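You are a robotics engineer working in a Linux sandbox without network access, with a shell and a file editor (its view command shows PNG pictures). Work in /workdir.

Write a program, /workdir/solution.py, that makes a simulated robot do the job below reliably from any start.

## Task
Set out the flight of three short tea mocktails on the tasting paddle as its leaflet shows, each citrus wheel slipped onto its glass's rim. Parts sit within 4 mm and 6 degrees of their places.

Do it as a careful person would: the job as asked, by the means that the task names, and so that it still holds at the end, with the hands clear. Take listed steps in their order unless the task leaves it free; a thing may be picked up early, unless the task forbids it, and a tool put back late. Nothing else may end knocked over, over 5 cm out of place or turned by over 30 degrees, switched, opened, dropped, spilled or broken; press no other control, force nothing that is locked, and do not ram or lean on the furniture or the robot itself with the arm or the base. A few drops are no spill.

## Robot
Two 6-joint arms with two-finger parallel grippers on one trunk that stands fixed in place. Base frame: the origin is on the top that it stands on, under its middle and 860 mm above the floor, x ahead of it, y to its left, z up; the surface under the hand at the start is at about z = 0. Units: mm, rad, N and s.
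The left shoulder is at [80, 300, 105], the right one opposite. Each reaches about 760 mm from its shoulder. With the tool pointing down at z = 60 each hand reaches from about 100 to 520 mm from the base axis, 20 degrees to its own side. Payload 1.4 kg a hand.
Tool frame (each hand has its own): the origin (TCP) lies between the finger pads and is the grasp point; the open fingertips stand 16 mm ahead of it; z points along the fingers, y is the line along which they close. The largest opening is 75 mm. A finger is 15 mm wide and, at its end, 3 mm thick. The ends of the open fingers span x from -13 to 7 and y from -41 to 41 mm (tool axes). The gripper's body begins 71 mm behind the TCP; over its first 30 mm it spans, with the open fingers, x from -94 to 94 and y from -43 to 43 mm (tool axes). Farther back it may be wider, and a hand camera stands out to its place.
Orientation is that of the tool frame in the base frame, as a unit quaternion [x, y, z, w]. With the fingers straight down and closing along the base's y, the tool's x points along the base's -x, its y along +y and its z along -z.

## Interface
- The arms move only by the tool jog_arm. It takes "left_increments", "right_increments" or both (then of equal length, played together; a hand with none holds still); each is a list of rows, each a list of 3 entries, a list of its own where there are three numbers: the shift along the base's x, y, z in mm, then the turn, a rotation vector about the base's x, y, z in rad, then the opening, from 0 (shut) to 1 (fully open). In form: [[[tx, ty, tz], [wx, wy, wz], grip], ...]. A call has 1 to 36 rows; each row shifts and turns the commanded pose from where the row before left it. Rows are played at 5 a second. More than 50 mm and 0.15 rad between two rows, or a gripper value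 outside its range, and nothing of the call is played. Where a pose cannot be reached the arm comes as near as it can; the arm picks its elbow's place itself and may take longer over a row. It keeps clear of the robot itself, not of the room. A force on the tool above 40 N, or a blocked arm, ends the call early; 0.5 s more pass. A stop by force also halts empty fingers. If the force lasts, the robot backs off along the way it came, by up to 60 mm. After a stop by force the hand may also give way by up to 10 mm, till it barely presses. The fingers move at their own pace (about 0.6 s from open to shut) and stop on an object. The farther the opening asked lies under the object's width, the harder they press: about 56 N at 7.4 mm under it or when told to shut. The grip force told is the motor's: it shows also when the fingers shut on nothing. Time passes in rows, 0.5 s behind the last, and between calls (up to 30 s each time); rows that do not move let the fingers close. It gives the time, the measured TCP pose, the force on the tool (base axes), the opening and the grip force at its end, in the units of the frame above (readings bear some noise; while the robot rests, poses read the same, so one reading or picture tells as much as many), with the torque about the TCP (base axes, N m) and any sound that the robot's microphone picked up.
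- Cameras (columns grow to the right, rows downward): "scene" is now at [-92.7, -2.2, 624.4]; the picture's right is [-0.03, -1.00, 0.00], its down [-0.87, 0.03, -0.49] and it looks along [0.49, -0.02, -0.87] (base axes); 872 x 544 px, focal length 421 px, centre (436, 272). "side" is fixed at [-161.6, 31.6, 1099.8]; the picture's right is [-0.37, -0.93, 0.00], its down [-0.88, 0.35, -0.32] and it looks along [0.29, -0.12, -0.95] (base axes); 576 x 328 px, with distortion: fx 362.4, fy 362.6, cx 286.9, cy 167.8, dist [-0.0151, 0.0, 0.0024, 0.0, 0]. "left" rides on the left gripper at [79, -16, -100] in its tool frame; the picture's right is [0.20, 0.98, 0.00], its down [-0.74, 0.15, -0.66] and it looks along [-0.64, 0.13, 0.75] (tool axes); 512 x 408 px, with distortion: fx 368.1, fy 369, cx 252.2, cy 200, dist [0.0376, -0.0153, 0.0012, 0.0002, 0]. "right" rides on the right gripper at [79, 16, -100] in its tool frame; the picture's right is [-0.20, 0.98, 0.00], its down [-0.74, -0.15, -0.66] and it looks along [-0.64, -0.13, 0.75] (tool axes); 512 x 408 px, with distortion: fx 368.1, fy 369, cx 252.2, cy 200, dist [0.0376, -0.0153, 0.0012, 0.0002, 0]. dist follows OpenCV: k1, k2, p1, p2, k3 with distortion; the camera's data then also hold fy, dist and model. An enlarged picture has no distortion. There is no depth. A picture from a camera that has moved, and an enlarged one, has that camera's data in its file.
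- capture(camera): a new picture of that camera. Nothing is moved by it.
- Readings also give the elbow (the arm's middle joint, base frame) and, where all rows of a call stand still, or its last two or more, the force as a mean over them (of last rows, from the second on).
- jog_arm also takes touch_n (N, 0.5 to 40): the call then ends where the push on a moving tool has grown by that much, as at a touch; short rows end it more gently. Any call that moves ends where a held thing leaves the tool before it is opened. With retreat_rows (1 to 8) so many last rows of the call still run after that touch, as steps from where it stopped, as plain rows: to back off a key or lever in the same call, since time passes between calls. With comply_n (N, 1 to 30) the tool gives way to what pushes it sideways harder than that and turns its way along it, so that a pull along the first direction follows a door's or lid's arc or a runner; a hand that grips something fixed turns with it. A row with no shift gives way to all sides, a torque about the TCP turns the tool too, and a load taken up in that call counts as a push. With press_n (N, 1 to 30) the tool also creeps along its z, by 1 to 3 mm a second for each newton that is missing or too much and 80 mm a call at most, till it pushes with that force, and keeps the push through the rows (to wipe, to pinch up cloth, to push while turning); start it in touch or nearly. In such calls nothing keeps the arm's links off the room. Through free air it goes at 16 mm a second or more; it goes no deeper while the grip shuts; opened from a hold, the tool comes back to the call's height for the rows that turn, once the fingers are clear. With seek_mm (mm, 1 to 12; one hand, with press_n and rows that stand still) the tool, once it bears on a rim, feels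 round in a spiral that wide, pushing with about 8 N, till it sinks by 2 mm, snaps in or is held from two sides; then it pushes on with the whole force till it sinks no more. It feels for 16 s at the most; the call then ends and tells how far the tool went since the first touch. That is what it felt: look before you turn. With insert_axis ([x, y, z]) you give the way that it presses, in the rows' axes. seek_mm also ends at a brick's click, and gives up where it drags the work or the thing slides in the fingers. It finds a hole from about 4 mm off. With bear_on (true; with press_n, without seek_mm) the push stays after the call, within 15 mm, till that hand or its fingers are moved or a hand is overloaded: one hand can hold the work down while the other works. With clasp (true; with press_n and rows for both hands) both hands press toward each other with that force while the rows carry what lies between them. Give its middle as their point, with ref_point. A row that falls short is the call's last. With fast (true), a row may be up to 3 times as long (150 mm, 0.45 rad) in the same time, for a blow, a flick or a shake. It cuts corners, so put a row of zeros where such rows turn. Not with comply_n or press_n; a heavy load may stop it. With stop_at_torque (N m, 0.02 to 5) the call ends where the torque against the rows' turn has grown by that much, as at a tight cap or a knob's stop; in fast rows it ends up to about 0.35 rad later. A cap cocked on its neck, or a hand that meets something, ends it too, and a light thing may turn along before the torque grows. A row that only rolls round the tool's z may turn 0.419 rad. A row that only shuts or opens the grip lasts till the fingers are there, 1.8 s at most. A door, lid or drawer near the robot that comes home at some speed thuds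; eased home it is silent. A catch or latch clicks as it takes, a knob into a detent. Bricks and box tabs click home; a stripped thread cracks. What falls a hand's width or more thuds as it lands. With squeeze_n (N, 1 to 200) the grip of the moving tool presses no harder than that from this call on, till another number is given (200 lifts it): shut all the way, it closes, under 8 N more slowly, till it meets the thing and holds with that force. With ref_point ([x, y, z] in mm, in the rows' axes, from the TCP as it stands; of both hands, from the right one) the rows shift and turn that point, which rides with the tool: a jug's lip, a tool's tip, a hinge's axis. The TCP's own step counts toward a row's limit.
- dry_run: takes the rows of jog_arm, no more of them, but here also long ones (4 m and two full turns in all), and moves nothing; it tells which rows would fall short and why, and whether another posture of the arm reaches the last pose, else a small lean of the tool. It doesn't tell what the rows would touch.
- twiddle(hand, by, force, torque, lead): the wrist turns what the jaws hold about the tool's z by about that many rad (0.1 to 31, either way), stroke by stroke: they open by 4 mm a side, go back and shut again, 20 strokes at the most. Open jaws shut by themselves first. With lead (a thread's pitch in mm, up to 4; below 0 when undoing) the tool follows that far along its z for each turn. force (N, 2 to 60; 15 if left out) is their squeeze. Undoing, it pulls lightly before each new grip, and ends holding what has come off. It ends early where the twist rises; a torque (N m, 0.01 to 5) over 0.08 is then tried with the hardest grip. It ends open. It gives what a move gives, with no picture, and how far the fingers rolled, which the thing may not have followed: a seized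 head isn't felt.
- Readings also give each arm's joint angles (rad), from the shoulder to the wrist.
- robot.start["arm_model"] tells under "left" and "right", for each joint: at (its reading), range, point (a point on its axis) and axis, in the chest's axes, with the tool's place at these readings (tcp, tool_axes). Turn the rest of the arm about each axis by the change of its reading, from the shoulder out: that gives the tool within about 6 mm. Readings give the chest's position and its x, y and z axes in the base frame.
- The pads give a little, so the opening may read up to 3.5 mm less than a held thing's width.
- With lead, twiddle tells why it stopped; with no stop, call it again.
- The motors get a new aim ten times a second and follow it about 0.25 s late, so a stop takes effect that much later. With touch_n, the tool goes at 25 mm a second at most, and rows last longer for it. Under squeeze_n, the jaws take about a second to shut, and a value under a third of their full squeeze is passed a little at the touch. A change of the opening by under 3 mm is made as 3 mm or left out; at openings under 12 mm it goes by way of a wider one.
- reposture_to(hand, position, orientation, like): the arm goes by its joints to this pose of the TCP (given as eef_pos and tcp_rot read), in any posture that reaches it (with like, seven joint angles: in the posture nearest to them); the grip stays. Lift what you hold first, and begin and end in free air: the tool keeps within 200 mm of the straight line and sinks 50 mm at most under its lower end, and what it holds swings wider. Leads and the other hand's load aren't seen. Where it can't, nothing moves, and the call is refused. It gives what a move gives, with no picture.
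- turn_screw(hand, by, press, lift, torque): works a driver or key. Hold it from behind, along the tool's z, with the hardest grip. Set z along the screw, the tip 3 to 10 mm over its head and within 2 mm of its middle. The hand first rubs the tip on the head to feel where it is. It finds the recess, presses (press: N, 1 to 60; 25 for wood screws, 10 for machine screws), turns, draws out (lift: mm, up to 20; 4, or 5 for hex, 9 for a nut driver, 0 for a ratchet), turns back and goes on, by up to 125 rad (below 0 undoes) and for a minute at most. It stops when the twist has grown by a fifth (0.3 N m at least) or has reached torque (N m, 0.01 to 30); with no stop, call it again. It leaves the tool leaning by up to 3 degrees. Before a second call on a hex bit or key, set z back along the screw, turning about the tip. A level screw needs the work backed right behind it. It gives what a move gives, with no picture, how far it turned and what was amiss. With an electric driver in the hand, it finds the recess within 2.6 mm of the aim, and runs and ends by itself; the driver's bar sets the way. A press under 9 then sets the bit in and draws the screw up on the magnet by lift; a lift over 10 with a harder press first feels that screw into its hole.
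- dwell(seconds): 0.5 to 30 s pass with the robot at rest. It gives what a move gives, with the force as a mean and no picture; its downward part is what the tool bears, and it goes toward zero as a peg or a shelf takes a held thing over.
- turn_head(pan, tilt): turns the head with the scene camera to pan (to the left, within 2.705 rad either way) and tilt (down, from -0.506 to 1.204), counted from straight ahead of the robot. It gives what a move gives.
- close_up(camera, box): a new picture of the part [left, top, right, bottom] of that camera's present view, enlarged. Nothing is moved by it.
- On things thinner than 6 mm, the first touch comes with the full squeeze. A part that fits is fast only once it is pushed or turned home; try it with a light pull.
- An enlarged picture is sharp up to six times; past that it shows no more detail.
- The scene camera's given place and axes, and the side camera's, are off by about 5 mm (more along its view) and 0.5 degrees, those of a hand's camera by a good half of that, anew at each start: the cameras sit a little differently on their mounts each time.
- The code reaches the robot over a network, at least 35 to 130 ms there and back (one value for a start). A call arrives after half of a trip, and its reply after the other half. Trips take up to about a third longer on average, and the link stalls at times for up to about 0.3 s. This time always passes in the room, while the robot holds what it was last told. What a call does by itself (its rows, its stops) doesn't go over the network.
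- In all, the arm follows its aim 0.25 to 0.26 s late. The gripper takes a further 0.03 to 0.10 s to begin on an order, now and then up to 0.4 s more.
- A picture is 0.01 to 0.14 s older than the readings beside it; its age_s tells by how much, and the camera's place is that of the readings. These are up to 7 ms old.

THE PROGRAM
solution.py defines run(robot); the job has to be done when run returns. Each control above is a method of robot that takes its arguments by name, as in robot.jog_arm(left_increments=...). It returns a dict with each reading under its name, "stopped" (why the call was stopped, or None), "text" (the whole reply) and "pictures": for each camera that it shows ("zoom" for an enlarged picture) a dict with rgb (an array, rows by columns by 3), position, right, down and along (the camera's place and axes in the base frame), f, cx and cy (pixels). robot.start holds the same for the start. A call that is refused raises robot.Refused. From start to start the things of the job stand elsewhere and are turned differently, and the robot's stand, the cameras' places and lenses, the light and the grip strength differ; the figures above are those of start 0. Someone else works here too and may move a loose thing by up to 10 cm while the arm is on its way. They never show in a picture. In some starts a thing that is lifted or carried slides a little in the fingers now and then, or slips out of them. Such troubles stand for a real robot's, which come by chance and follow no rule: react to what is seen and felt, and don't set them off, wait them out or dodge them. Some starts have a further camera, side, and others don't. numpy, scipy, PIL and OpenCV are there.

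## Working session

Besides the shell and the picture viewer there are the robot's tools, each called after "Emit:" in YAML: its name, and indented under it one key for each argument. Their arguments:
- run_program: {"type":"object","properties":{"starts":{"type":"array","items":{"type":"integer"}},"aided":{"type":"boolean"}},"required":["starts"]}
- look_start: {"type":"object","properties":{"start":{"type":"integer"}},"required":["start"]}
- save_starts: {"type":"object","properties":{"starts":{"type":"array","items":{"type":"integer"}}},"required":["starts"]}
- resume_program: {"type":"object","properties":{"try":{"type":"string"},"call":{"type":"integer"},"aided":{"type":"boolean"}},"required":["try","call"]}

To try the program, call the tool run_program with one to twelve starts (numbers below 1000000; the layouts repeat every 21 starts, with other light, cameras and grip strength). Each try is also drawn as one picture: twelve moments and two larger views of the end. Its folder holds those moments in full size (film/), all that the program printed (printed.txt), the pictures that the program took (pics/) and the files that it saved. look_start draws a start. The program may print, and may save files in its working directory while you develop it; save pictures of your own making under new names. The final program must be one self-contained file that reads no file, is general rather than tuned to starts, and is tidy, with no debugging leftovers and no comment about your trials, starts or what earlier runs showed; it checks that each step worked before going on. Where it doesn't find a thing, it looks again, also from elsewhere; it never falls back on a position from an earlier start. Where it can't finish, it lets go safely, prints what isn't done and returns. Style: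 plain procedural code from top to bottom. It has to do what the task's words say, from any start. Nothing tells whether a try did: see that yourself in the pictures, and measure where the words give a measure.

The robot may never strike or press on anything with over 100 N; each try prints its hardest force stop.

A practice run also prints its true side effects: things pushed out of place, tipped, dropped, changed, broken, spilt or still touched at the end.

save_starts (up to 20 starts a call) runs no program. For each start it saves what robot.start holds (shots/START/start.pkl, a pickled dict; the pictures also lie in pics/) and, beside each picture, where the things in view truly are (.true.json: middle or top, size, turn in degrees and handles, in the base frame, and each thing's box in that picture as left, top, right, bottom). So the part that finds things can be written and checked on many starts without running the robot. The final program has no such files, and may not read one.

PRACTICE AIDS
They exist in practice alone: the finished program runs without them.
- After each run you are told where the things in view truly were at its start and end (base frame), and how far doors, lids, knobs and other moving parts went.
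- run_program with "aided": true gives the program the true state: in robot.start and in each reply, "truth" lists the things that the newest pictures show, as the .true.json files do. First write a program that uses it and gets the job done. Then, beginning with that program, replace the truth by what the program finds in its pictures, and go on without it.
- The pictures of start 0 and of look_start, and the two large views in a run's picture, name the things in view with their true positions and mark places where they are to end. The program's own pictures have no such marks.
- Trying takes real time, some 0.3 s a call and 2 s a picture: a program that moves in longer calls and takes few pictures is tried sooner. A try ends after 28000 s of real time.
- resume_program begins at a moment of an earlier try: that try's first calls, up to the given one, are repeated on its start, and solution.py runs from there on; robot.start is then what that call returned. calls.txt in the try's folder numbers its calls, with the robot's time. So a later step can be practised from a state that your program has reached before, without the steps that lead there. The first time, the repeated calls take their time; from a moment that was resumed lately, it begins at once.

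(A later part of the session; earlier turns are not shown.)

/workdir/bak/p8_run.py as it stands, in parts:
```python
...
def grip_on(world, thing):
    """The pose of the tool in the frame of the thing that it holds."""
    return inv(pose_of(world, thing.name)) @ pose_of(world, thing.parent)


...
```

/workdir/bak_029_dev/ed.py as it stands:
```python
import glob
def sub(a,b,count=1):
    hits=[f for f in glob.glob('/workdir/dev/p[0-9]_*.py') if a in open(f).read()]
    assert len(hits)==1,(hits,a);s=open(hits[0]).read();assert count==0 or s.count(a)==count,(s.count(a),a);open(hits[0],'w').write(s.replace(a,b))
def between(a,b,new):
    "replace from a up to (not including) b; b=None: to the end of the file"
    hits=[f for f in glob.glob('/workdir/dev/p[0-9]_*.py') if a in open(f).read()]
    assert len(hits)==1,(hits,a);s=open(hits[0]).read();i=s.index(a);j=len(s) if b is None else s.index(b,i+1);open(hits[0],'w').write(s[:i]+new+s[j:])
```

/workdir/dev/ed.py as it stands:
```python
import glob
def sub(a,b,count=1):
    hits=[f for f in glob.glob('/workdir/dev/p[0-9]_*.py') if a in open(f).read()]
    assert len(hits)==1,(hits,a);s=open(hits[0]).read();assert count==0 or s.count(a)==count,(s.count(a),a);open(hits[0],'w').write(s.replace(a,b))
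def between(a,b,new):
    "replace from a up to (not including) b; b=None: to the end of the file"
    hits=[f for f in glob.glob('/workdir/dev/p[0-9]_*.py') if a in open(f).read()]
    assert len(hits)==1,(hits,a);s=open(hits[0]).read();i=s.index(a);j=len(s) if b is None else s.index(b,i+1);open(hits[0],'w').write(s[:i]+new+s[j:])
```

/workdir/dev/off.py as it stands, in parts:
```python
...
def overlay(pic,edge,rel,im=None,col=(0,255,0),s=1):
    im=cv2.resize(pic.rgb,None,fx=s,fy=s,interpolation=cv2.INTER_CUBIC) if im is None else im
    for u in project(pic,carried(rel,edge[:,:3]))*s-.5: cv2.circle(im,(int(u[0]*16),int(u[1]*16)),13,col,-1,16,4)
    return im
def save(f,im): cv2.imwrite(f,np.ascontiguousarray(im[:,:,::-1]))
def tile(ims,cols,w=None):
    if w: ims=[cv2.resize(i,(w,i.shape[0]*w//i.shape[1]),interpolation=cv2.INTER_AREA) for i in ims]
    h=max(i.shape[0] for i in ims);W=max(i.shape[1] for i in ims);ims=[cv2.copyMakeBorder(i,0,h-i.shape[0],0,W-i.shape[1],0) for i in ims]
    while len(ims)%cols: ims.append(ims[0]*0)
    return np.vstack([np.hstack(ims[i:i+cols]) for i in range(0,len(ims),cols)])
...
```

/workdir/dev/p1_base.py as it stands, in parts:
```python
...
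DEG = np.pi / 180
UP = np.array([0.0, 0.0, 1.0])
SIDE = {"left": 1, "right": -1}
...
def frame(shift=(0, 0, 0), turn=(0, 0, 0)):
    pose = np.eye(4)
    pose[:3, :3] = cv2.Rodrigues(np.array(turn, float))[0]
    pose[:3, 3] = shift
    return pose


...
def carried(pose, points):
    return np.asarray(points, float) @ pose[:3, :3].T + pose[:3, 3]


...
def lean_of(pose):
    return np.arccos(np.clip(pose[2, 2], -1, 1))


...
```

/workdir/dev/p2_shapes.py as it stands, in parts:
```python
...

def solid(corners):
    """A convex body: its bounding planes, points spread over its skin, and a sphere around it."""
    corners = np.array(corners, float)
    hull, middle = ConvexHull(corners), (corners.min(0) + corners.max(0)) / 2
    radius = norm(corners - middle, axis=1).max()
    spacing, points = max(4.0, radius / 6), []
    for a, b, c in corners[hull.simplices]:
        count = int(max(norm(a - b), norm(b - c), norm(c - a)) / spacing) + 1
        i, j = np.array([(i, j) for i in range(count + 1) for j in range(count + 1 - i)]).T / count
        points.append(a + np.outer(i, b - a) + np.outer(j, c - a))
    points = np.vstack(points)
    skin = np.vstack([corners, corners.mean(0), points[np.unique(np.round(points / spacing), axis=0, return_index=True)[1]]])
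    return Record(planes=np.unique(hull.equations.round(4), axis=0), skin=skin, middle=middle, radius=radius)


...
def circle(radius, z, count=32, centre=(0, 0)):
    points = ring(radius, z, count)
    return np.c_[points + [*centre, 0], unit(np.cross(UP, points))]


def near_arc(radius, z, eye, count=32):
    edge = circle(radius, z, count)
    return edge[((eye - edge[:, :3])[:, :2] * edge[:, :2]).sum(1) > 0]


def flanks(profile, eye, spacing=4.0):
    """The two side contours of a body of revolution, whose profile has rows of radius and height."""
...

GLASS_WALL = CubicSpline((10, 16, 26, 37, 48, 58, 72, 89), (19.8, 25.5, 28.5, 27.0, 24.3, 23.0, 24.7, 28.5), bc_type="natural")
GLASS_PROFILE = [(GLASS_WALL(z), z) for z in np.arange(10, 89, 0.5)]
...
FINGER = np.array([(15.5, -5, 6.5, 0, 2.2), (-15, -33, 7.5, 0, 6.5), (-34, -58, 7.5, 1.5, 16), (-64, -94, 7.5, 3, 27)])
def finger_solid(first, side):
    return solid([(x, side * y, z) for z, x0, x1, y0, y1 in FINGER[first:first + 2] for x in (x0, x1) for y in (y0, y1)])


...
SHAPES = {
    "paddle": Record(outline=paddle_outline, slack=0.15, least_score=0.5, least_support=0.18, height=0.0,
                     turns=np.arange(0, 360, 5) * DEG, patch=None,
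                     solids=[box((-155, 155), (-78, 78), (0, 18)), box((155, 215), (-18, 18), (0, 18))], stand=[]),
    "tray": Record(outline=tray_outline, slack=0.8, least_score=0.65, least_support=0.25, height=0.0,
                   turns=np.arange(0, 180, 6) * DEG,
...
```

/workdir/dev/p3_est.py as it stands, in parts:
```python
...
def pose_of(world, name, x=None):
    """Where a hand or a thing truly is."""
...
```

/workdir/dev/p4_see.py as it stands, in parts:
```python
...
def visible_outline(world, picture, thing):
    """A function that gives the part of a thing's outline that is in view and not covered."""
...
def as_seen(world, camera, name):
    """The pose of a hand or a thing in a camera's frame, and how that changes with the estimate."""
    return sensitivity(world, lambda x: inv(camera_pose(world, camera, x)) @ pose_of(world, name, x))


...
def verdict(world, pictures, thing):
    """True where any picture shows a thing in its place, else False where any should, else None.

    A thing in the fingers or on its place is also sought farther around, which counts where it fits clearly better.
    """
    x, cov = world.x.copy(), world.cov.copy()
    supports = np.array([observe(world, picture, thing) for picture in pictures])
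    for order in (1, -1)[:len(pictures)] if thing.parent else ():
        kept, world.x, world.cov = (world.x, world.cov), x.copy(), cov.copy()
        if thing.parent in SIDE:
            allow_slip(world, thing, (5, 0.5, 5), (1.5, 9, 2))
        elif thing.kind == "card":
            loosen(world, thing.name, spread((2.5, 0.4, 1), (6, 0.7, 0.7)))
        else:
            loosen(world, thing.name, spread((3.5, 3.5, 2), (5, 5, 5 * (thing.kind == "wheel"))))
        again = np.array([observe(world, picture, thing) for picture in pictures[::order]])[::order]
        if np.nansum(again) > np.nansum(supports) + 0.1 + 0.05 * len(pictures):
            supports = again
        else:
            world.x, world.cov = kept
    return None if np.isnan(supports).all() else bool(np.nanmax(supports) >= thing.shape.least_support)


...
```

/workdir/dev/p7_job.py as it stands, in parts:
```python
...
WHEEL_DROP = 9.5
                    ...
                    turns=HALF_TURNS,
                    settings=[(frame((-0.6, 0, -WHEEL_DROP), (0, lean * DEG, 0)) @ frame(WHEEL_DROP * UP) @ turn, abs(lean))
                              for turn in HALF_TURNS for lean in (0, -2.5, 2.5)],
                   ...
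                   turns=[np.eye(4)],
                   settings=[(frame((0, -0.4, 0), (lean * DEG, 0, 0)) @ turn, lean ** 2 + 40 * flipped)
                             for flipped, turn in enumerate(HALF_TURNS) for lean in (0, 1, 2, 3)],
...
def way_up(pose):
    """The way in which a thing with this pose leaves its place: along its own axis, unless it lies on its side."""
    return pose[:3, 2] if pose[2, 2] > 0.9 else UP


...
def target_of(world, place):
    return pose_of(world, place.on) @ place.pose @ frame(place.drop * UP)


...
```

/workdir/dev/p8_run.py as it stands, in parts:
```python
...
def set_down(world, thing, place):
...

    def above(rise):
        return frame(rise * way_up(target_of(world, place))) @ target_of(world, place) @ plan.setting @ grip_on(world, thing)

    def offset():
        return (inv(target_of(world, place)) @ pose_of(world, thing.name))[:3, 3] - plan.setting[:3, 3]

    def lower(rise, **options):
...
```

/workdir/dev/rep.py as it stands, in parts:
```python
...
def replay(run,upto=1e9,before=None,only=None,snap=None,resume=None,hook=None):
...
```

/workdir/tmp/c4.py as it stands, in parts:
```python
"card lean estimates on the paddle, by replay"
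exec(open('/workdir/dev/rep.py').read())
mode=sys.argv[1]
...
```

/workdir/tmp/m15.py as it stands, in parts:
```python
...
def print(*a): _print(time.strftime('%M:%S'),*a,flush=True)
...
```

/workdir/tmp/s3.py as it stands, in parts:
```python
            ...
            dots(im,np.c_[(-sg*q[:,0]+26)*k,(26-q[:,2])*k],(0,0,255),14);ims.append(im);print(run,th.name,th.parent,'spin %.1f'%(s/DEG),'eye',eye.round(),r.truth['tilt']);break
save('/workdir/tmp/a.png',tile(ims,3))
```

```bash
cd /workdir && export OMP_NUM_THREADS=1 OPENBLAS_NUM_THREADS=1; grep -h "WIDE.*flask" runs/02[6-9]_*/log.txt | cut -c1-150 | head -20; cat > tmp/f1.py <<'E'
exec(open('/workdir/dev/rep.py').read())
run,upto=sys.argv[1],int(sys.argv[2])
ims=[]
def before(w,pics,th):
    if th.kind=='flask' and th.parent in SIDE and len(ims)<2:
        pic=pics[0];rel=as_seen(w,pic.camera,th.name)[0];e=visible_outline(w,pic,th)(rel)
        ims.append(overlay(pic,e,rel,s=1));print(pic.call,carried(inv(rel),(0,0,0)))
for r in replay(run,upto=upto,before=before):
    if r.thing.kind=='flask' and r.thing.parent in SIDE:
        pic=r.pics[0];rel=as_seen(r.w,pic.camera,r.thing.name)[0]
        ims.append(overlay(pic,visible_outline(r.w,pic,r.thing)(rel),rel,s=1,col=(0,255,255)));print(r.call,r.err);break
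save('/workdir/tmp/a.png',tile(ims,2,700))
E
time python tmp/f1.py 029_start70 66
```

```text
[80]     WIDE red flask True 0.38 0.27 0.40 0.25 0.50 0.39 [ 0.4  0.  -1.6 -0.2  2.5  0.1] err [ 4.8 -3.  -0.8] tilt 1/2.4
[91]     WIDE red flask True 0.52 0.31 0.53 0.44 0.55 0.51 [ 1.6 -0.1  0.7 -0.3 -2.3  0.5] err [-5.3  0.2  1.3] tilt 1/1.7
[159]     WIDE red flask True 0.51 nan 0.49 nan 0.78 0.36 [-0.2  0.1 -1.3 -0.   0.6  0.3] err [-4.1  1.6 -0.5] tilt 0/0.2
[922]     WIDE yellow flask True 0.35 nan 0.45 nan 0.48 0.22 [ 10.8  -1.3  -0.5  -1.5 -16.    0.3] err [-7.7  1.3 -1.5] tilt 2/15.6
[937]     WIDE yellow flask True 0.25 0.35 0.35 0.25 0.44 0.50 [-1.3 -0.   1.5 -0.1  1.7 -5. ] err [-4.4  0.4  0.4] tilt 16/15.9
[949]     WIDE yellow flask True 0.46 nan 0.47 nan 0.39 0.36 [ 0.6 -0.7  0.4 -0.4 -0.9  0.2] err [-4.3  0.4 -0.5] tilt 2/1.5
[958]     WIDE yellow flask True 0.33 nan 0.42 nan 0.43 0.37 [-0.4 -0.9 -0.8 -0.8  1.2  0. ] err [-4.1 -0.3 -1.2] tilt 1/2.1
[968]     WIDE yellow flask True 0.33 nan 0.43 nan 0.43 0.29 [-0.3 -0.3  0.4 -0.1 -0.3  0.7] err [-4.5  0.3 -0.3] tilt 1/0.2
[250]     WIDE yellow flask True 0.54 0.34 0.55 0.33 0.66 0.45 [ 0.2 -0.2  0.3 -0.3 -0.6  0.5] err [ 0.5  4.  -0.7] tilt 1/0.4
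[313]     WIDE green flask True 0.56 0.30 0.52 0.27 0.60 0.47 [ 0.1  0.1  1.5 -0.1 -1.9  0.1] err [-0.8  2.4  1.1] tilt 1/1.7
[290]     WIDE green flask True 0.37 0.34 0.38 nan 0.68 0.33 [-1.   0.4 -0.1  0.2  0.5 -0. ] err [ 2.4  3.4 -0.2] tilt 1/0.6
[79]     WIDE red flask True 0.42 0.29 0.49 0.51 0.68 0.42 [-0.9 -0.3 -0.4 -0.5  2.   0.1] err [-5.5  5.5  0.9] tilt 1/2.2
[94]     WIDE red flask True 0.50 0.47 0.53 nan 0.82 0.45 [-0.3  0.1  0.1  0.  -0.4  0. ] err [-6.   6.   0.3] tilt 1/0.8
[162]     WIDE yellow flask True 0.51 0.31 0.52 0.27 0.62 0.40 [-2.4  0.1 -0.3 -0.1  2.4 -0. ] err [-5.9  6.7 -0.1] tilt 0/0.8
[203]     WIDE green flask True 0.35 0.51 [-0.3  0.2  2.7 -0.1 -0.8 -0. ] err [-5.6 -0.3  2.8] tilt 1/0.8
[78]     WIDE red flask True 0.34 0.44 0.37 0.54 0.70 0.29 [ 0.9  0.  -0.6 -0.2 -2.2  0.2] err [2.5 3.8 0.2] tilt 2/0.8
[119]     WIDE red flask True 0.36 nan 0.36 nan 0.57 0.18 [ -2.7   1.  -14.6   0.6   4.   -0.4] err [  3.4   5.3 -14. ] tilt 1/3.5
[94]     WIDE red flask True 0.31 0.31 0.35 0.27 0.49 0.34 [-0.7  0.4  0.1  0.6 -0.1 -0.1] err [ 0.3 -5.1  0. ] tilt 2/0.7
[94]     WIDE red flask True 0.28 0.56 [ 1.4 -0.1  3.5 -0.3 -0.4 -0.1] err [5.7 4.5 3.7] tilt 2/2.3
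[109]     WIDE red flask True 0.50 nan 0.50 nan 0.34 0.41 [-7.6 -0.2 -0.3 -0.1  4.5 -1.1] err [ 6.   6.2 -0.7] tilt 1/4.4
64 [  7.55  15.7  173.02]
64 [-3.4   0.29  2.69]
real	0m7.425s
user	0m6.716s
sys	0m0.387s
```

View /workdir/tmp/a.png

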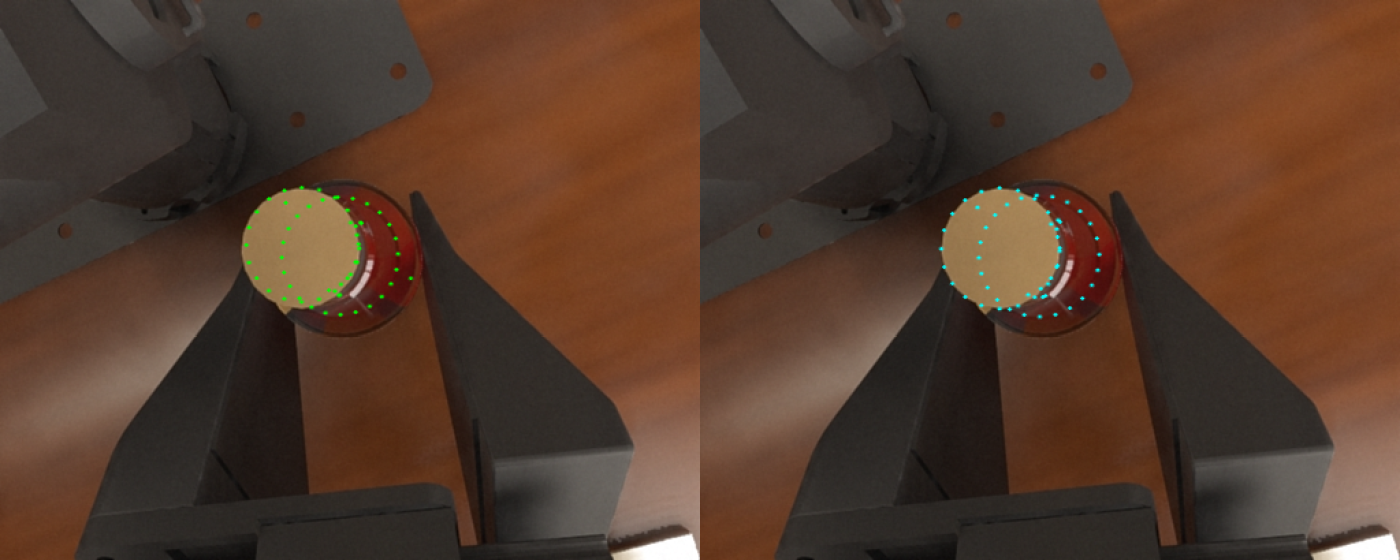

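```bash
cd /workdir && sed -n 37,80p dev/p2_shapes.py; ls dev/*.py tmp/*.py | tr '\n' ' '
```

```text
# ---------------------------------------------------------------- outlines
# An outline is an array of rows: a point on an edge and the edge's direction, in the part's
# own frame. What is seen depends on the eye, which is given in the same frame.

def line(start, end, spacing=4.0):
    start, end = np.array(start, float), np.array(end, float)
    count = max(1, round(norm(end - start) / spacing))
    points = start + np.outer((np.arange(count) + 0.5) / count, end - start)
    return np.c_[points, np.tile(unit(end - start), (count, 1))]


def circle(radius, z, count=32, centre=(0, 0)):
    points = ring(radius, z, count)
    return np.c_[points + [*centre, 0], unit(np.cross(UP, points))]


def near_arc(radius, z, eye, count=32):
    edge = circle(radius, z, count)
    return edge[((eye - edge[:, :3])[:, :2] * edge[:, :2]).sum(1) > 0]


def flanks(profile, eye, spacing=4.0):
    """The two side contours of a body of revolution, whose profile has rows of radius and height."""
    radii, heights = np.transpose(profile)
    z, rows = np.arange(heights[0], heights[-1], 0.2), []
    radius = np.interp(z, heights, radii)
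    slope = np.gradient(radius, z)
    cosine = (radius + slope * (eye[2] - z)) / np.hypot(eye[0], eye[1])
    for side in (-1, 1):
        angle = np.arctan2(eye[1], eye[0]) + side * np.arccos(np.clip(cosine, -1, 1))
        points = np.c_[radius * np.cos(angle), radius * np.sin(angle), z]
        along = unit(np.cross(np.c_[np.cos(angle), np.sin(angle), -slope], eye - points))
        run = np.cumsum(abs((np.gradient(points, axis=0) * along).sum(1)) * (abs(cosine) < 1))
        rows.append(np.c_[points, along][np.diff(np.round(run / spacing), prepend=0) > 0])
    return np.vstack(rows)


def seen_in_hollow(edge, eye, within_mouth):
    """The rows of an edge below the paddle's top that are seen through the hollow's mouth."""
    points = edge[:, :3]
    share = (PADDLE_TOP - points[:, 2]) / (eye[2] - points[:, 2])
    return edge[within_mouth(points + share[:, None] * (eye - points))]
```

```bash
cd /workdir && export OMP_NUM_THREADS=1 OPENBLAS_NUM_THREADS=1; cat > tmp/f4.py <<'E'
exec(open('/workdir/dev/rep.py').read())
RC,STEEP=float(sys.argv[1]),float(sys.argv[2])
def flask_outline(eye):
    cork = [circle(RC, 97, 20), flanks([(7.9, 88), (RC, 97)], eye, 2.5), near_arc(7.6, 85.7, eye, 20)]
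    body = [near_arc(19, 0, eye), flanks([(19.1, 0), (19.1, 52), (8.8, 70), (8.8, 83)], eye, 3.5)]
    tea = [near_arc(17, 3.5, eye, 20), flanks([(17.5, 44), (17.5, 52)], eye, 3), circle(13.5, 57, 24)]
    if norm(eye[:2]) < STEEP * (eye[2] - 52):
        shoulder = circle(19.1, 52, 40)
        sight = eye - shoulder[:, :3]
        clear = norm((shoulder[:, :3] + sight * 45 / (eye[2] - 52))[:, :2], axis=1) > 10
        body.append(shoulder[clear & ((sight * shoulder[:, :3])[:, :2].sum(1) < 0)])
    return np.vstack(cork + body + tea + [near_arc(19.2, 44, eye), near_arc(19, 20.4, eye)])
SHAPES['flask'].outline=flask_outline
for run,upto in (('029_start70',192),('029_start68',125),('029_start82',160),('029_start75',160),('029_start81',100)):
    R=[];free=[]
    for r in replay(run,upto=upto):
        if r.thing.kind=='flask' and r.fits and r.fits[0] is not None and r.err is not None:
            (R if r.thing.parent in SIDE else free).append((r.fits[0].support,*r.err,lean_of(r.pose)/DEG-r.truth['tilt']))
    R=np.array(R);F=np.array(free);print(RC,STEEP,run[-2:],'held',len(R),R.mean(0),'sd',R.std(0),'free sup %.2f'%F[:,0].mean(),flush=True)
E
(python tmp/f4.py 8.7 0; python tmp/f4.py 9.0 0.5; python tmp/f4.py 9.0 1.2) > tmp/f4a.txt & (python tmp/f4.py 8.7 0.5;python tmp/f4.py 9.2 0.5) > tmp/f4b.txt; wait; cat tmp/f4a.txt tmp/f4b.txt
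```

```text
8.7 0.0 70 held 20 [ 0.56 -0.72  0.34  1.65 -0.38] sd [0.06 0.89 1.07 1.24 0.43] free sup 0.40
8.7 0.0 68 held 6 [ 0.43  2.92  0.86  1.21 -0.29] sd [0.08 1.15 0.76 2.62 2.01] free sup 0.38
8.7 0.0 82 held 10 [0.44 1.01 0.24 0.59 0.  ] sd [0.05 1.5  0.75 0.75 0.8 ] free sup 0.45
8.7 0.0 75 held 9 [ 0.54  0.68 -0.93  0.62  0.2 ] sd [0.03 1.42 0.33 1.1  0.74] free sup 0.48
8.7 0.0 81 held 4 [ 0.41  0.86  0.11  2.08 -0.1 ] sd [0.03 1.38 0.44 1.15 0.25] free sup 0.45
9.0 0.5 70 held 20 [ 0.43  0.07  0.78 -1.01 -0.26] sd [0.03 0.84 1.01 1.2  0.54] free sup 0.40
9.0 0.5 68 held 6 [ 0.41  1.07  0.59 -0.88  0.81] sd [0.02 1.21 0.88 2.43 0.76] free sup 0.40
9.0 0.5 82 held 10 [0.45 1.17 0.38 0.42 0.08] sd [0.04 1.45 0.8  0.73 0.78] free sup 0.46
9.0 0.5 75 held 9 [ 0.53  0.77 -0.78  0.58  0.21] sd [0.03 1.3  0.37 0.99 0.62] free sup 0.47
9.0 0.5 81 held 4 [ 0.42  1.01  0.36  2.35 -0.04] sd [0.02 1.28 0.11 0.84 0.27] free sup 0.44
9.0 1.2 70 held 20 [ 0.44  0.59  0.59 -1.39 -0.38] sd [0.03 0.81 0.95 1.55 0.73] free sup 0.40
9.0 1.2 68 held 6 [ 0.39  3.71  0.62 -0.96  0.63] sd [0.03 1.8  0.84 2.4  1.99] free sup 0.38
9.0 1.2 82 held 10 [0.44 0.99 0.23 0.67 0.07] sd [0.05 1.61 0.8  0.76 0.79] free sup 0.44
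9.0 1.2 75 held 9 [ 0.53  0.78 -0.78  0.58  0.2 ] sd [0.03 1.28 0.37 0.97 0.61] free sup 0.47
9.0 1.2 81 held 4 [ 0.41  0.94  0.09  2.01 -0.05] sd [0.03 1.42 0.38 1.05 0.28] free sup 0.43
8.7 0.5 70 held 20 [ 0.41  0.13  0.91 -0.47 -0.55] sd [0.08 0.79 1.04 2.02 0.52] free sup 0.39
8.7 0.5 68 held 6 [0.42 1.19 1.3  1.42 0.02] sd [0.07 1.1  0.32 2.65 0.87] free sup 0.38
8.7 0.5 82 held 10 [0.44 1.01 0.24 0.59 0.  ] sd [0.05 1.5  0.75 0.75 0.8 ] free sup 0.45
8.7 0.5 75 held 9 [ 0.54  0.72 -0.92  0.58  0.21] sd [0.03 1.4  0.33 1.07 0.74] free sup 0.47
8.7 0.5 81 held 4 [ 0.42  1.02  0.38  2.38 -0.08] sd [0.02 1.19 0.17 0.86 0.22] free sup 0.44
9.2 0.5 70 held 20 [ 0.45  0.28  0.94 -2.63 -0.05] sd [0.03 0.69 0.9  1.67 0.56] free sup 0.41
9.2 0.5 68 held 6 [ 0.47  1.86  1.14 -2.84  0.15] sd [0.02 0.76 0.65 2.25 0.31] free sup 0.38
9.2 0.5 82 held 10 [0.44 1.23 0.35 0.38 0.08] sd [0.05 1.46 0.83 0.76 0.77] free sup 0.44
9.2 0.5 75 held 9 [ 0.51  0.6  -0.82  0.53  0.01] sd [0.02 1.35 0.35 0.78 0.51] free sup 0.45
9.2 0.5 81 held 4 [ 0.42  1.01  0.36  2.37 -0.  ] sd [0.03 1.26 0.11 0.82 0.29] free sup 0.43
```

```bash
cd /workdir && cat > tmp/e31.py <<'E'
from ed import *
between("def flask_outline(eye):","GLASS_WALL =",'''def flask_outline(eye):
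    cork = [circle(9.0, 97, 20), flanks([(7.9, 88), (9.0, 97)], eye, 2.5), near_arc(7.6, 85.7, eye, 20)]
    body = [near_arc(19, 0, eye), flanks([(19.1, 0), (19.1, 52), (8.8, 70), (8.8, 83)], eye, 3.5)]
    tea = [near_arc(17, 3.5, eye, 20), flanks([(17.5, 44), (17.5, 52)], eye, 3), circle(13.5, 57, 24)]
    if norm(eye[:2]) < 0.5 * (eye[2] - 52):
        shoulder = circle(19.1, 52, 40)
        sight = eye[:2] - shoulder[:, :2]
        beside_cork = norm(shoulder[:, :2] + sight * 45 / (eye[2] - 52), axis=1) > 10
        body.append(shoulder[beside_cork & ((sight * shoulder[:, :2]).sum(1) < 0)])
    return np.vstack(cork + body + tea + [near_arc(19.2, 44, eye), near_arc(19, 20.4, eye)])


''')
sub("        if np.nansum(again) > np.nansum(supports) + 0.1 + 0.05 * len(pictures):",
    "        if np.nan_to_num([again, supports], nan=thing.shape.least_support).sum(1) @ (1, -1) > 0.1 + 0.05 * len(pictures):")
sub("frame((-0.6, 0, -WHEEL_DROP)","frame((-1.2, 0, -WHEEL_DROP)")
sub("def solid(corners):","def solid(corners, spacing=None):")
sub("spacing, points = max(4.0, radius / 6), []","spacing, points = spacing or max(4.0, radius / 6), []")
sub("    return solid([(x, side * y, z) for z, x0, x1, y0, y1 in FINGER[first:first + 2] for x in (x0, x1) for y in (y0, y1)])",
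    "    return solid([(x, side * y, z) for z, x0, x1, y0, y1 in FINGER[first:first + 2] for x in (x0, x1) for y in (y0, y1)], 3.0)")
sub("turn, lean ** 2 + 40 * flipped)","turn, 0.6 * lean ** 2 + 40 * flipped)")
sub('''    def above(rise):
        return frame(rise * way_up(target_of(world, place))) @ target_of(world, place) @ plan.setting @ grip_on(world, thing)

    def offset():
        return (inv(target_of(world, place)) @ pose_of(world, thing.name))[:3, 3] - plan.setting[:3, 3]
''','''    if thing.misses and thing.kind in ("flask", "glass"):
        plan.setting = frame(turn=2.4 * thing.misses * UP) @ frame((0, -1.2, 0), -2.4 * thing.misses * UP) @ plan.setting

    def above(rise):
        return frame(rise * way_up(target_of(world, place))) @ target_of(world, place) @ plan.setting @ grip_on(world, thing)

    def offset():
        return (inv(target_of(world, place)) @ pose_of(world, thing.name))[:3, 3] - plan.setting[:3, 3]
''')
E
PYTHONPATH=dev python tmp/e31.py; sed -n '/^def set_down/,/^def sits_right/p' dev/p8_run.py
```

```text
def set_down(world, thing, place):
    """Lines a held thing up over a place by sight, lowers it and lets it go."""
    how, hand, marks, planned = HANDLING[thing.kind], thing.parent, marks_of(world, place), grip_on(world, thing)
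    plan = best_setting(surroundings(world, hand), thing, target_of(world, place), planned)
    if plan.cost == np.inf:
        if place.on:
            set_down(world, thing, thing.home)
        raise Trouble(f"the {thing.name} could not be set down as it was held")

    if thing.misses and thing.kind in ("flask", "glass"):
        plan.setting = frame(turn=2.4 * thing.misses * UP) @ frame((0, -1.2, 0), -2.4 * thing.misses * UP) @ plan.setting

    def above(rise):
        return frame(rise * way_up(target_of(world, place))) @ target_of(world, place) @ plan.setting @ grip_on(world, thing)

    def offset():
        return (inv(target_of(world, place)) @ pose_of(world, thing.name))[:3, 3] - plan.setting[:3, 3]

    def lower(rise, **options):
        glide(world, hand, above(rise), inv(grip_on(world, thing))[:3, 3], -way_up(target_of(world, place)), 2.0, **options)

    park(world, OTHER[hand])
    travel(world, hand, joints_for(arm_model(world, hand), above(how.entry + HOVER)))
    look_in_hand(world, thing)
    for attempt in range(6):
        verdicts = look(world, [hand, "scene"], marks + [thing], 70)
        if marks and verdicts[0] is False:
            raise lose(world, marks[0], "is not where it was")
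        if differ(planned, grip_on(world, thing), 7, 8) or verdicts[-1] is False and not still_held(world, thing):
            raise Trouble(f"the {thing.name} has slid in the fingers")
        askew = differ(above(offset()[2]), pose_of(world, hand), np.inf, 2)
        if attempt and norm(offset()[:2]) < 0.8 + 0.1 * attempt:
            break
        lower(how.entry + 5, tolerance=0.6, turning=askew or not attempt)
    for _ in range(2):
        lower(0, give=4.5)
        allow_slip(world, thing)
        look(world, [hand, "scene"], marks + [thing], 70)
        held_up = offset()[2] > 3 + place.drop / 3
        if not held_up or norm(offset()[:2]) > 1.5:
            break
    if place.on and (held_up or norm(offset()[:2]) > 4):
        trouble = shun(world, hand, f"the {thing.name} did not go in")
        shift_hand(world, hand, way_up(target_of(world, place)), how.entry - offset()[2])
        raise trouble
    room = arm_gaps(surroundings(world, hand), world.arms[hand].joints, how.after).min()
    open_to(world, hand, min(how.after + np.clip(2 * (room - 3.5), 0, 4), FULL_OPENING))
    put(world, thing, place.on, place.pose @ frame(turn=turn_of(plan.setting)), how.wobble)
    thing.lost = place.on is None
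    shift_hand(world, hand, -pose_of(world, hand)[:3, 2], 30)


def sits_right(world, thing, place, cameras, slant=MOST_SLANT):
```

```bash
cd /workdir; cat dev/p8_run.py; grep -n "Record(" dev/p3_est.py
```

```text
# ---------------------------------------------------------------- taking and setting down

FINGERTIP = (0, 0, 15)
MOST_SLANT = 5.7


def differ(pose, other, shift, turn):
    """Whether two poses are more than so many mm or degrees apart."""
    change = inv(pose) @ other
    return norm(change[:3, 3]) > shift or norm(turn_of(change)) > turn * DEG


def shift_hand(world, hand, way, distance, **options):
    glide(world, hand, frame(distance * way) @ pose_of(world, hand), FINGERTIP, way, 5.0, **options)


def look_in_hand(world, thing):
    """Takes a close look at how a thing sits in the fingers; a wheel can also have rolled between them."""
    allow_slip(world, thing, turn=(4 if thing.kind == "wheel" else 0.6, 2.5, 0.8))
    return look(world, [thing.parent], [thing], 15)[0]


def still_held(world, thing):
    """Whether a thing is in the fingers: by their opening, or by sight where it is too thin for that."""
    hand, width = thing.parent, HANDLING[thing.kind].width
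    jog(world, hand, [], 4)
    seen = look_in_hand(world, thing)
    if width > 4:
        return world.arms[hand].width > 0.8 * width
    seen = seen or look(world, ["scene"], [thing], 30)[0]
    return seen and (thing.shape.solids[0].planes @ np.r_[carried(grip_on(world, thing), FINGERTIP), 1]).max() < 3


def check_neighbours(world, hand, thing):
    """Makes sure that a thing, and all that stands near it on the table, is still where it was."""
    middle = pose_of(world, thing.name)[:3, 3]
    near = [other for other in known_things(world) if other.parent is None and other is not thing
            and norm(pose_of(world, other.name)[:3, 3] - middle) < 170 + other.shape.solids[0].radius
            and all(norm(pose_of(world, other.name)[:3, 3] - place) > 12 for place in other.refuted)]
    for other, seen in zip(near + [thing], look(world, [hand, "scene"], near + [thing], 140)):
        if seen is False:
            raise lose(world, other, "is not where it was")


def take(world, thing, plan):
    how, hand, source = HANDLING[thing.kind], plan.hand, pose_of(world, thing.name)

    def grasp(distance):
        return backed(pose_of(world, thing.name) @ plan.turn @ plan.grip, distance)

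    def check_unmoved():
        if differ(source, pose_of(world, thing.name), 8, 8):
            raise Trouble(f"the {thing.name} has been shifted")

    park(world, OTHER[hand])
    open_to(world, hand, how.before)
    model = arm_model(world, hand)
    travel(world, hand, raised(model, joints_for(model, grasp(STAND_OFF)), 145, 15))
    loosen(world, thing.name, spread((3, 3, 0), (0, 0, 2)), level_axes(source))
    check_neighbours(world, hand, thing)
    check_unmoved()
    travel(world, hand, joints_for(arm_model(world, hand), grasp(STAND_OFF)))
    for distance, tolerance in ((20, 1.2), (0, None)):
        if look(world, [hand], [thing], 30)[0] is False:
            raise shun(world, hand, lose(world, thing, "is not where it was"))
        check_unmoved()
        if glide(world, hand, grasp(distance), FINGERTIP, grasp(0)[:3, 2], 5.0, tolerance, turning=distance > 0)[0] > 4:
            raise shun(world, hand, f"the fingers were held up on their way to the {thing.name}")
    shut(world, hand, how.squeeze)
    if not -4 < world.arms[hand].width - how.width < 3:
        open_to(world, hand, how.before)
        raise lose(world, thing, "was not gripped")
    if thing.parent is None:
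        thing.home = Record(on=None, pose=pose_of(world, thing.name), drop=0.0)
    world.fixtures += [(pose_of(world, thing.name), body) for body in thing.stand]
    thing.stand = []
    put(world, thing, hand, inv(plan.grip), spread(0.1, (0.1, 2.5 if thing.kind == "wheel" else 0.1, 0.1)))
    shift_hand(world, hand, way_up(source), how.lift)
    if not still_held(world, thing):
        shift_hand(world, hand, -way_up(source), how.lift, give=4.5)
        open_to(world, hand, how.before)
        raise lose(world, thing, "did not come up with the fingers")


def marks_of(world, place):
    return [world.things[name] for name in dict.fromkeys(("paddle", place.on)) if name and place.on]


def set_down(world, thing, place):
    """Lines a held thing up over a place by sight, lowers it and lets it go."""
    how, hand, marks, planned = HANDLING[thing.kind], thing.parent, marks_of(world, place), grip_on(world, thing)
    plan = best_setting(surroundings(world, hand), thing, target_of(world, place), planned)
    if plan.cost == np.inf:
        if place.on:
            set_down(world, thing, thing.home)
        raise Trouble(f"the {thing.name} could not be set down as it was held")

    if thing.misses and thing.kind in ("flask", "glass"):
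        plan.setting = frame(turn=2.4 * thing.misses * UP) @ frame((0, -1.2, 0), -2.4 * thing.misses * UP) @ plan.setting

    def above(rise):
        return frame(rise * way_up(target_of(world, place))) @ target_of(world, place) @ plan.setting @ grip_on(world, thing)

    def offset():
        return (inv(target_of(world, place)) @ pose_of(world, thing.name))[:3, 3] - plan.setting[:3, 3]

    def lower(rise, **options):
        glide(world, hand, above(rise), inv(grip_on(world, thing))[:3, 3], -way_up(target_of(world, place)), 2.0, **options)

    park(world, OTHER[hand])
    travel(world, hand, joints_for(arm_model(world, hand), above(how.entry + HOVER)))
    look_in_hand(world, thing)
    for attempt in range(6):
        verdicts = look(world, [hand, "scene"], marks + [thing], 70)
        if marks and verdicts[0] is False:
            raise lose(world, marks[0], "is not where it was")
        if differ(planned, grip_on(world, thing), 7, 8) or verdicts[-1] is False and not still_held(world, thing):
            raise Trouble(f"the {thing.name} has slid in the fingers")
        askew = differ(above(offset()[2]), pose_of(world, hand), np.inf, 2)
        if attempt and norm(offset()[:2]) < 0.8 + 0.1 * attempt:
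            break
        lower(how.entry + 5, tolerance=0.6, turning=askew or not attempt)
    for _ in range(2):
        lower(0, give=4.5)
        allow_slip(world, thing)
        look(world, [hand, "scene"], marks + [thing], 70)
        held_up = offset()[2] > 3 + place.drop / 3
        if not held_up or norm(offset()[:2]) > 1.5:
            break
    if place.on and (held_up or norm(offset()[:2]) > 4):
        trouble = shun(world, hand, f"the {thing.name} did not go in")
        shift_hand(world, hand, way_up(target_of(world, place)), how.entry - offset()[2])
        raise trouble
    room = arm_gaps(surroundings(world, hand), world.arms[hand].joints, how.after).min()
    open_to(world, hand, min(how.after + np.clip(2 * (room - 3.5), 0, 4), FULL_OPENING))
    put(world, thing, place.on, place.pose @ frame(turn=turn_of(plan.setting)), how.wobble)
    thing.lost = place.on is None
    shift_hand(world, hand, -pose_of(world, hand)[:3, 2], 30)


def sits_right(world, thing, place, cameras, slant=MOST_SLANT):
    """Whether a thing that was let go sits on its place; where it isn't seen there, the table is searched for it."""
    things, axis = marks_of(world, place) + [thing], HANDLING[thing.kind].axis
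    if not look(world, cameras, things, 70)[-1]:
        for hand in SIDE:
            park(world, hand)
        if not look(world, ["scene"], things, 40)[-1]:
            thing.parent, thing.lost = None, True
            survey(world)
            if thing.lost:
                print(f"The {thing.name} cannot be made out on its place, nor anywhere else.")
                put(world, thing, place.on, place.pose, spread(1.5, 3))
    off = inv(pose_of(world, place.on) @ place.pose) @ pose_of(world, thing.name)
    if axis is None:
        return norm(off[:3, 3]) < 15
    return max(norm(off[:2, 3]), off[2, 3]) < 3.8 and abs(off[axis, axis]) > np.cos(slant * DEG)


def let_go(world, thing):
    """Lowers what may still hang in the fingers till it stands, and opens them."""
    hand, thing.parent, thing.lost, thing.dropped = thing.parent, None, True, True
    if world.arms[hand].width > 0.4:
        with suppress(Trouble):
            shift_hand(world, hand, -UP, 200, give=5.0)
    open_to(world, hand, HANDLING[thing.kind].before)


def withdraw(world, hand):
    """Gets a hand out of touch after a trouble: upward with what it still holds, else back along its fingers."""
    for thing in held_by(world, hand):
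        if not still_held(world, thing):
            print(f"The {thing.name} has slipped out of the fingers.")
            let_go(world, thing)
    if pose_of(world, hand)[2, 3] < 140:
        shift_hand(world, hand, UP if held_by(world, hand) else -pose_of(world, hand)[:3, 2], 30)


# ---------------------------------------------------------------- the job

# The leaflet's steps; the colours run from the paddle's far end to its handle.
STEPS = [("flask", ("red", "yellow", "green")), ("glass", (None,) * 3), ("ball", ("white",) * 3),
         ("wheel", ("orange", "lemon", "lime")), ("card", ("red", "yellow", "green"))]


def viewpoint(world, hand, target, swing):
    """Joint readings for a look at a target from above, with the arm swung about this far aside from it."""
    model, foot = surroundings(world, hand), FEET[hand][:3, 3]
    for attempt in range(400):
        aside, reach, height, tilt = (swing, 300, 165, 10 * DEG) + world.random.normal(0, (0.2, 40, 20, 0.15)) * attempt / 100
        out = np.arctan2(*(target - foot)[1::-1]) - SIDE[hand] * aside
        place = foot + (reach * np.cos(out), reach * np.sin(out), max(height, 145))
        joints = joints_for(model, frame(place) @ hand_turn(np.arctan2(*(target - place)[1::-1]), tilt))
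        if joint_room(joints) > 0.04 and arm_gaps(model, joints, FULL_OPENING).min() > 28:
            return joints
    raise Trouble(f"no room for the {hand} hand to look from")


def calibrate(world, hand):
    """Learns an arm's errors by looking at the paddle from several sides."""
    paddle, seen = world.things["paddle"], 0
    park(world, OTHER[hand])
    for swing in (0, 0.3, -0.75):
        travel(world, hand, viewpoint(world, hand, pose_of(world, "paddle")[:3, 3], swing))
        picture = take_picture(world, hand)
        observe_fingers(world, picture)
        if look(world, ["scene"], [paddle], 100)[0] is False:
            raise lose(world, paddle, "is not where it was")
        seen += bool(verdict(world, [picture], paddle))
    if seen < 2:
        raise Trouble(f"the {hand} hand's camera did not make out the paddle")
    world.arms[hand].known = True


def get_bearings(world):
    """Looks for whatever is newly lost, and gets to know the arms once the paddle is found."""
    newly_lost = any(not thing.sought for thing in lost_things(world))
    unseen = survey(world) if newly_lost else None
    for hand in SIDE:
        if not (world.arms[hand].known or world.things["paddle"].lost):
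            calibrate(world, hand)
    if newly_lost:
        search(world, unseen)


def open_columns(world, kind):
    """The columns that lack a part of this kind and are ready for it."""
    return [column for column in range(3) if (kind, column) not in world.done
            and (kind not in ("ball", "wheel") or ("glass", column) in world.done)]


def candidates(world, kind, colours):
    """The parts at hand for each open column; one that is held or sits badly comes before all others."""
    waiting = [thing for thing in known_things(world) if thing.kind == kind and thing.name not in world.done.values()]
    begun = {thing.column: [thing] for thing in waiting if thing.parent and thing.column in open_columns(world, kind)}
    return begun or {column: [thing for thing in waiting if thing.colour == colours[column]]
                     for column in open_columns(world, kind) if any(thing.colour == colours[column] for thing in waiting)}


def next_carry(world, kind, choices):
    """The part to go on with, its column, the place to bring it to, and how to take it."""
    middle = np.mean([pose_of(world, thing.name)[:3, 3] for things in choices.values() for thing in things], 0)
    places = {column: place_of(world, kind, column) for column in choices}
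    columns = sorted(places, key=lambda column: -norm(target_of(world, places[column])[:3, 3] - middle))
    for margins in (AMPLE, SCANT):
        for column in columns:
            things, target = choices[column], target_of(world, places[column])
            if things[0].parent in SIDE:
                return things[0], column, places[column], None
            plans = [best_carry(world, thing, pose_of(world, thing.name), target, margins) for thing in things]
            best = np.argmin([plan.cost for plan in plans])
            if plans[best].cost < np.inf:
                return things[best], column, places[column], plans[best]
        column = world.random.choice(columns)
        thing = world.random.choice(choices[column])
        detour = stopover(world, thing, places[column], margins)
        if detour:
            return thing, column, *detour
    if thing.parent:
        world.done[kind, column] = thing.name
        raise Trouble(f"no way is found to take the {thing.name} again, so it stays as it is")
    raise Trouble(f"no way is found to bring the {thing.name} to its place")


def bring(world, kind, choices, attempt):
    """Carries one part to its place, or to a stopover, and checks how it sits there."""
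    thing, thing.column, place, plan = next_carry(world, kind, choices)
    if plan:
        take(world, thing, plan)
    hand, thing.place = thing.parent, place
    set_down(world, thing, place)
    if place.on and sits_right(world, thing, place, [hand, "scene"], HANDLING[kind].slant if attempt < 6 else MOST_SLANT):
        world.done[kind, thing.column] = thing.name
        if kind in ("flask", "glass"):
            put(world, thing, place.on, place.pose, spread((0.4, 0.4, 0.1), 0.1))
    elif place.on:
        print(f"The {thing.name} does not sit right; setting it again.")


def set_out(world, kind, colours):
    """One step of the leaflet: brings the three parts of a kind to their places, trying again after any trouble."""
    searches, troubles = 0, []
    for attempt in range(20):
        if not open_columns(world, kind) or searches == 3 or len(troubles) - len(set(troubles)) == 5:
            break
        try:
            get_bearings(world)
            choices = candidates(world, kind, colours)
            if choices and not world.things["paddle"].lost:
                bring(world, kind, choices, attempt)
            else:
                searches += 1
                print("Not found: " + ", ".join(thing.name for thing in lost_things(world)) + ".")
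                for thing in lost_things(world):
                    thing.sought = searches == 3
        except Trouble as trouble:
            print(f"Trying again: {trouble}.")
            troubles.append(str(trouble))
            for hand in SIDE:
                with suppress(Trouble):
                    withdraw(world, hand)
    if open_columns(world, kind):
        clear_hands(world)


def inspect(world):
    """Looks at every part once more with the hands clear, and strikes off those that no longer sit right."""
    clear_hands(world)
    for key, name in list(world.done.items()):
        with suppress(Trouble):
            if not sits_right(world, world.things[name], world.things[name].place, ["scene"]):
                print(f"The {name} no longer sits right.")
                del world.done[key]


def clear_hands(world):
    """Puts back what is still held, else lowers it till it stands, and parks the arms."""
    for hand in SIDE:
        for thing in held_by(world, hand):
            with suppress(Trouble):
                set_down(world, thing, thing.home)
        for thing in held_by(world, hand):
            with suppress(Trouble):
                let_go(world, thing)
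                withdraw(world, hand)
        with suppress(Trouble):
            park(world, hand)


def run(robot):
    world = new_world(robot)
    for steps in (STEPS[:3], STEPS, STEPS):
        if any(open_columns(world, kind) for kind, _ in steps):
            for kind, colours in steps:
                set_out(world, kind, colours)
            inspect(world)
    clear_hands(world)
    missing = [f"{kind} {column + 1}" for kind, _ in STEPS for column in range(3) if (kind, column) not in world.done]
    print("Not done, counted from the paddle's far end: " + ", ".join(missing) if missing else "The flight is set out.")
44:    return Record(hand=hand, foot=FEET[hand] @ nudge(x[world.blocks[hand + " foot"]]),
121:    world = Record(robot=robot, x=np.zeros(0), cov=np.zeros((0, 0)), blocks={}, things={}, done={}, arms={}, cameras={},
125:        world.things[name] = Record(name=name, kind=kind, colour=colour, shape=SHAPES[kind], stand=[], parent=None,
128:        world.arms[hand] = Record(joints=np.zeros(6), grip=1.0, known=False)
139:        world.cameras[camera] = Record(mount=inv(carrier) @ given_pose(picture), f=picture["f"],
```

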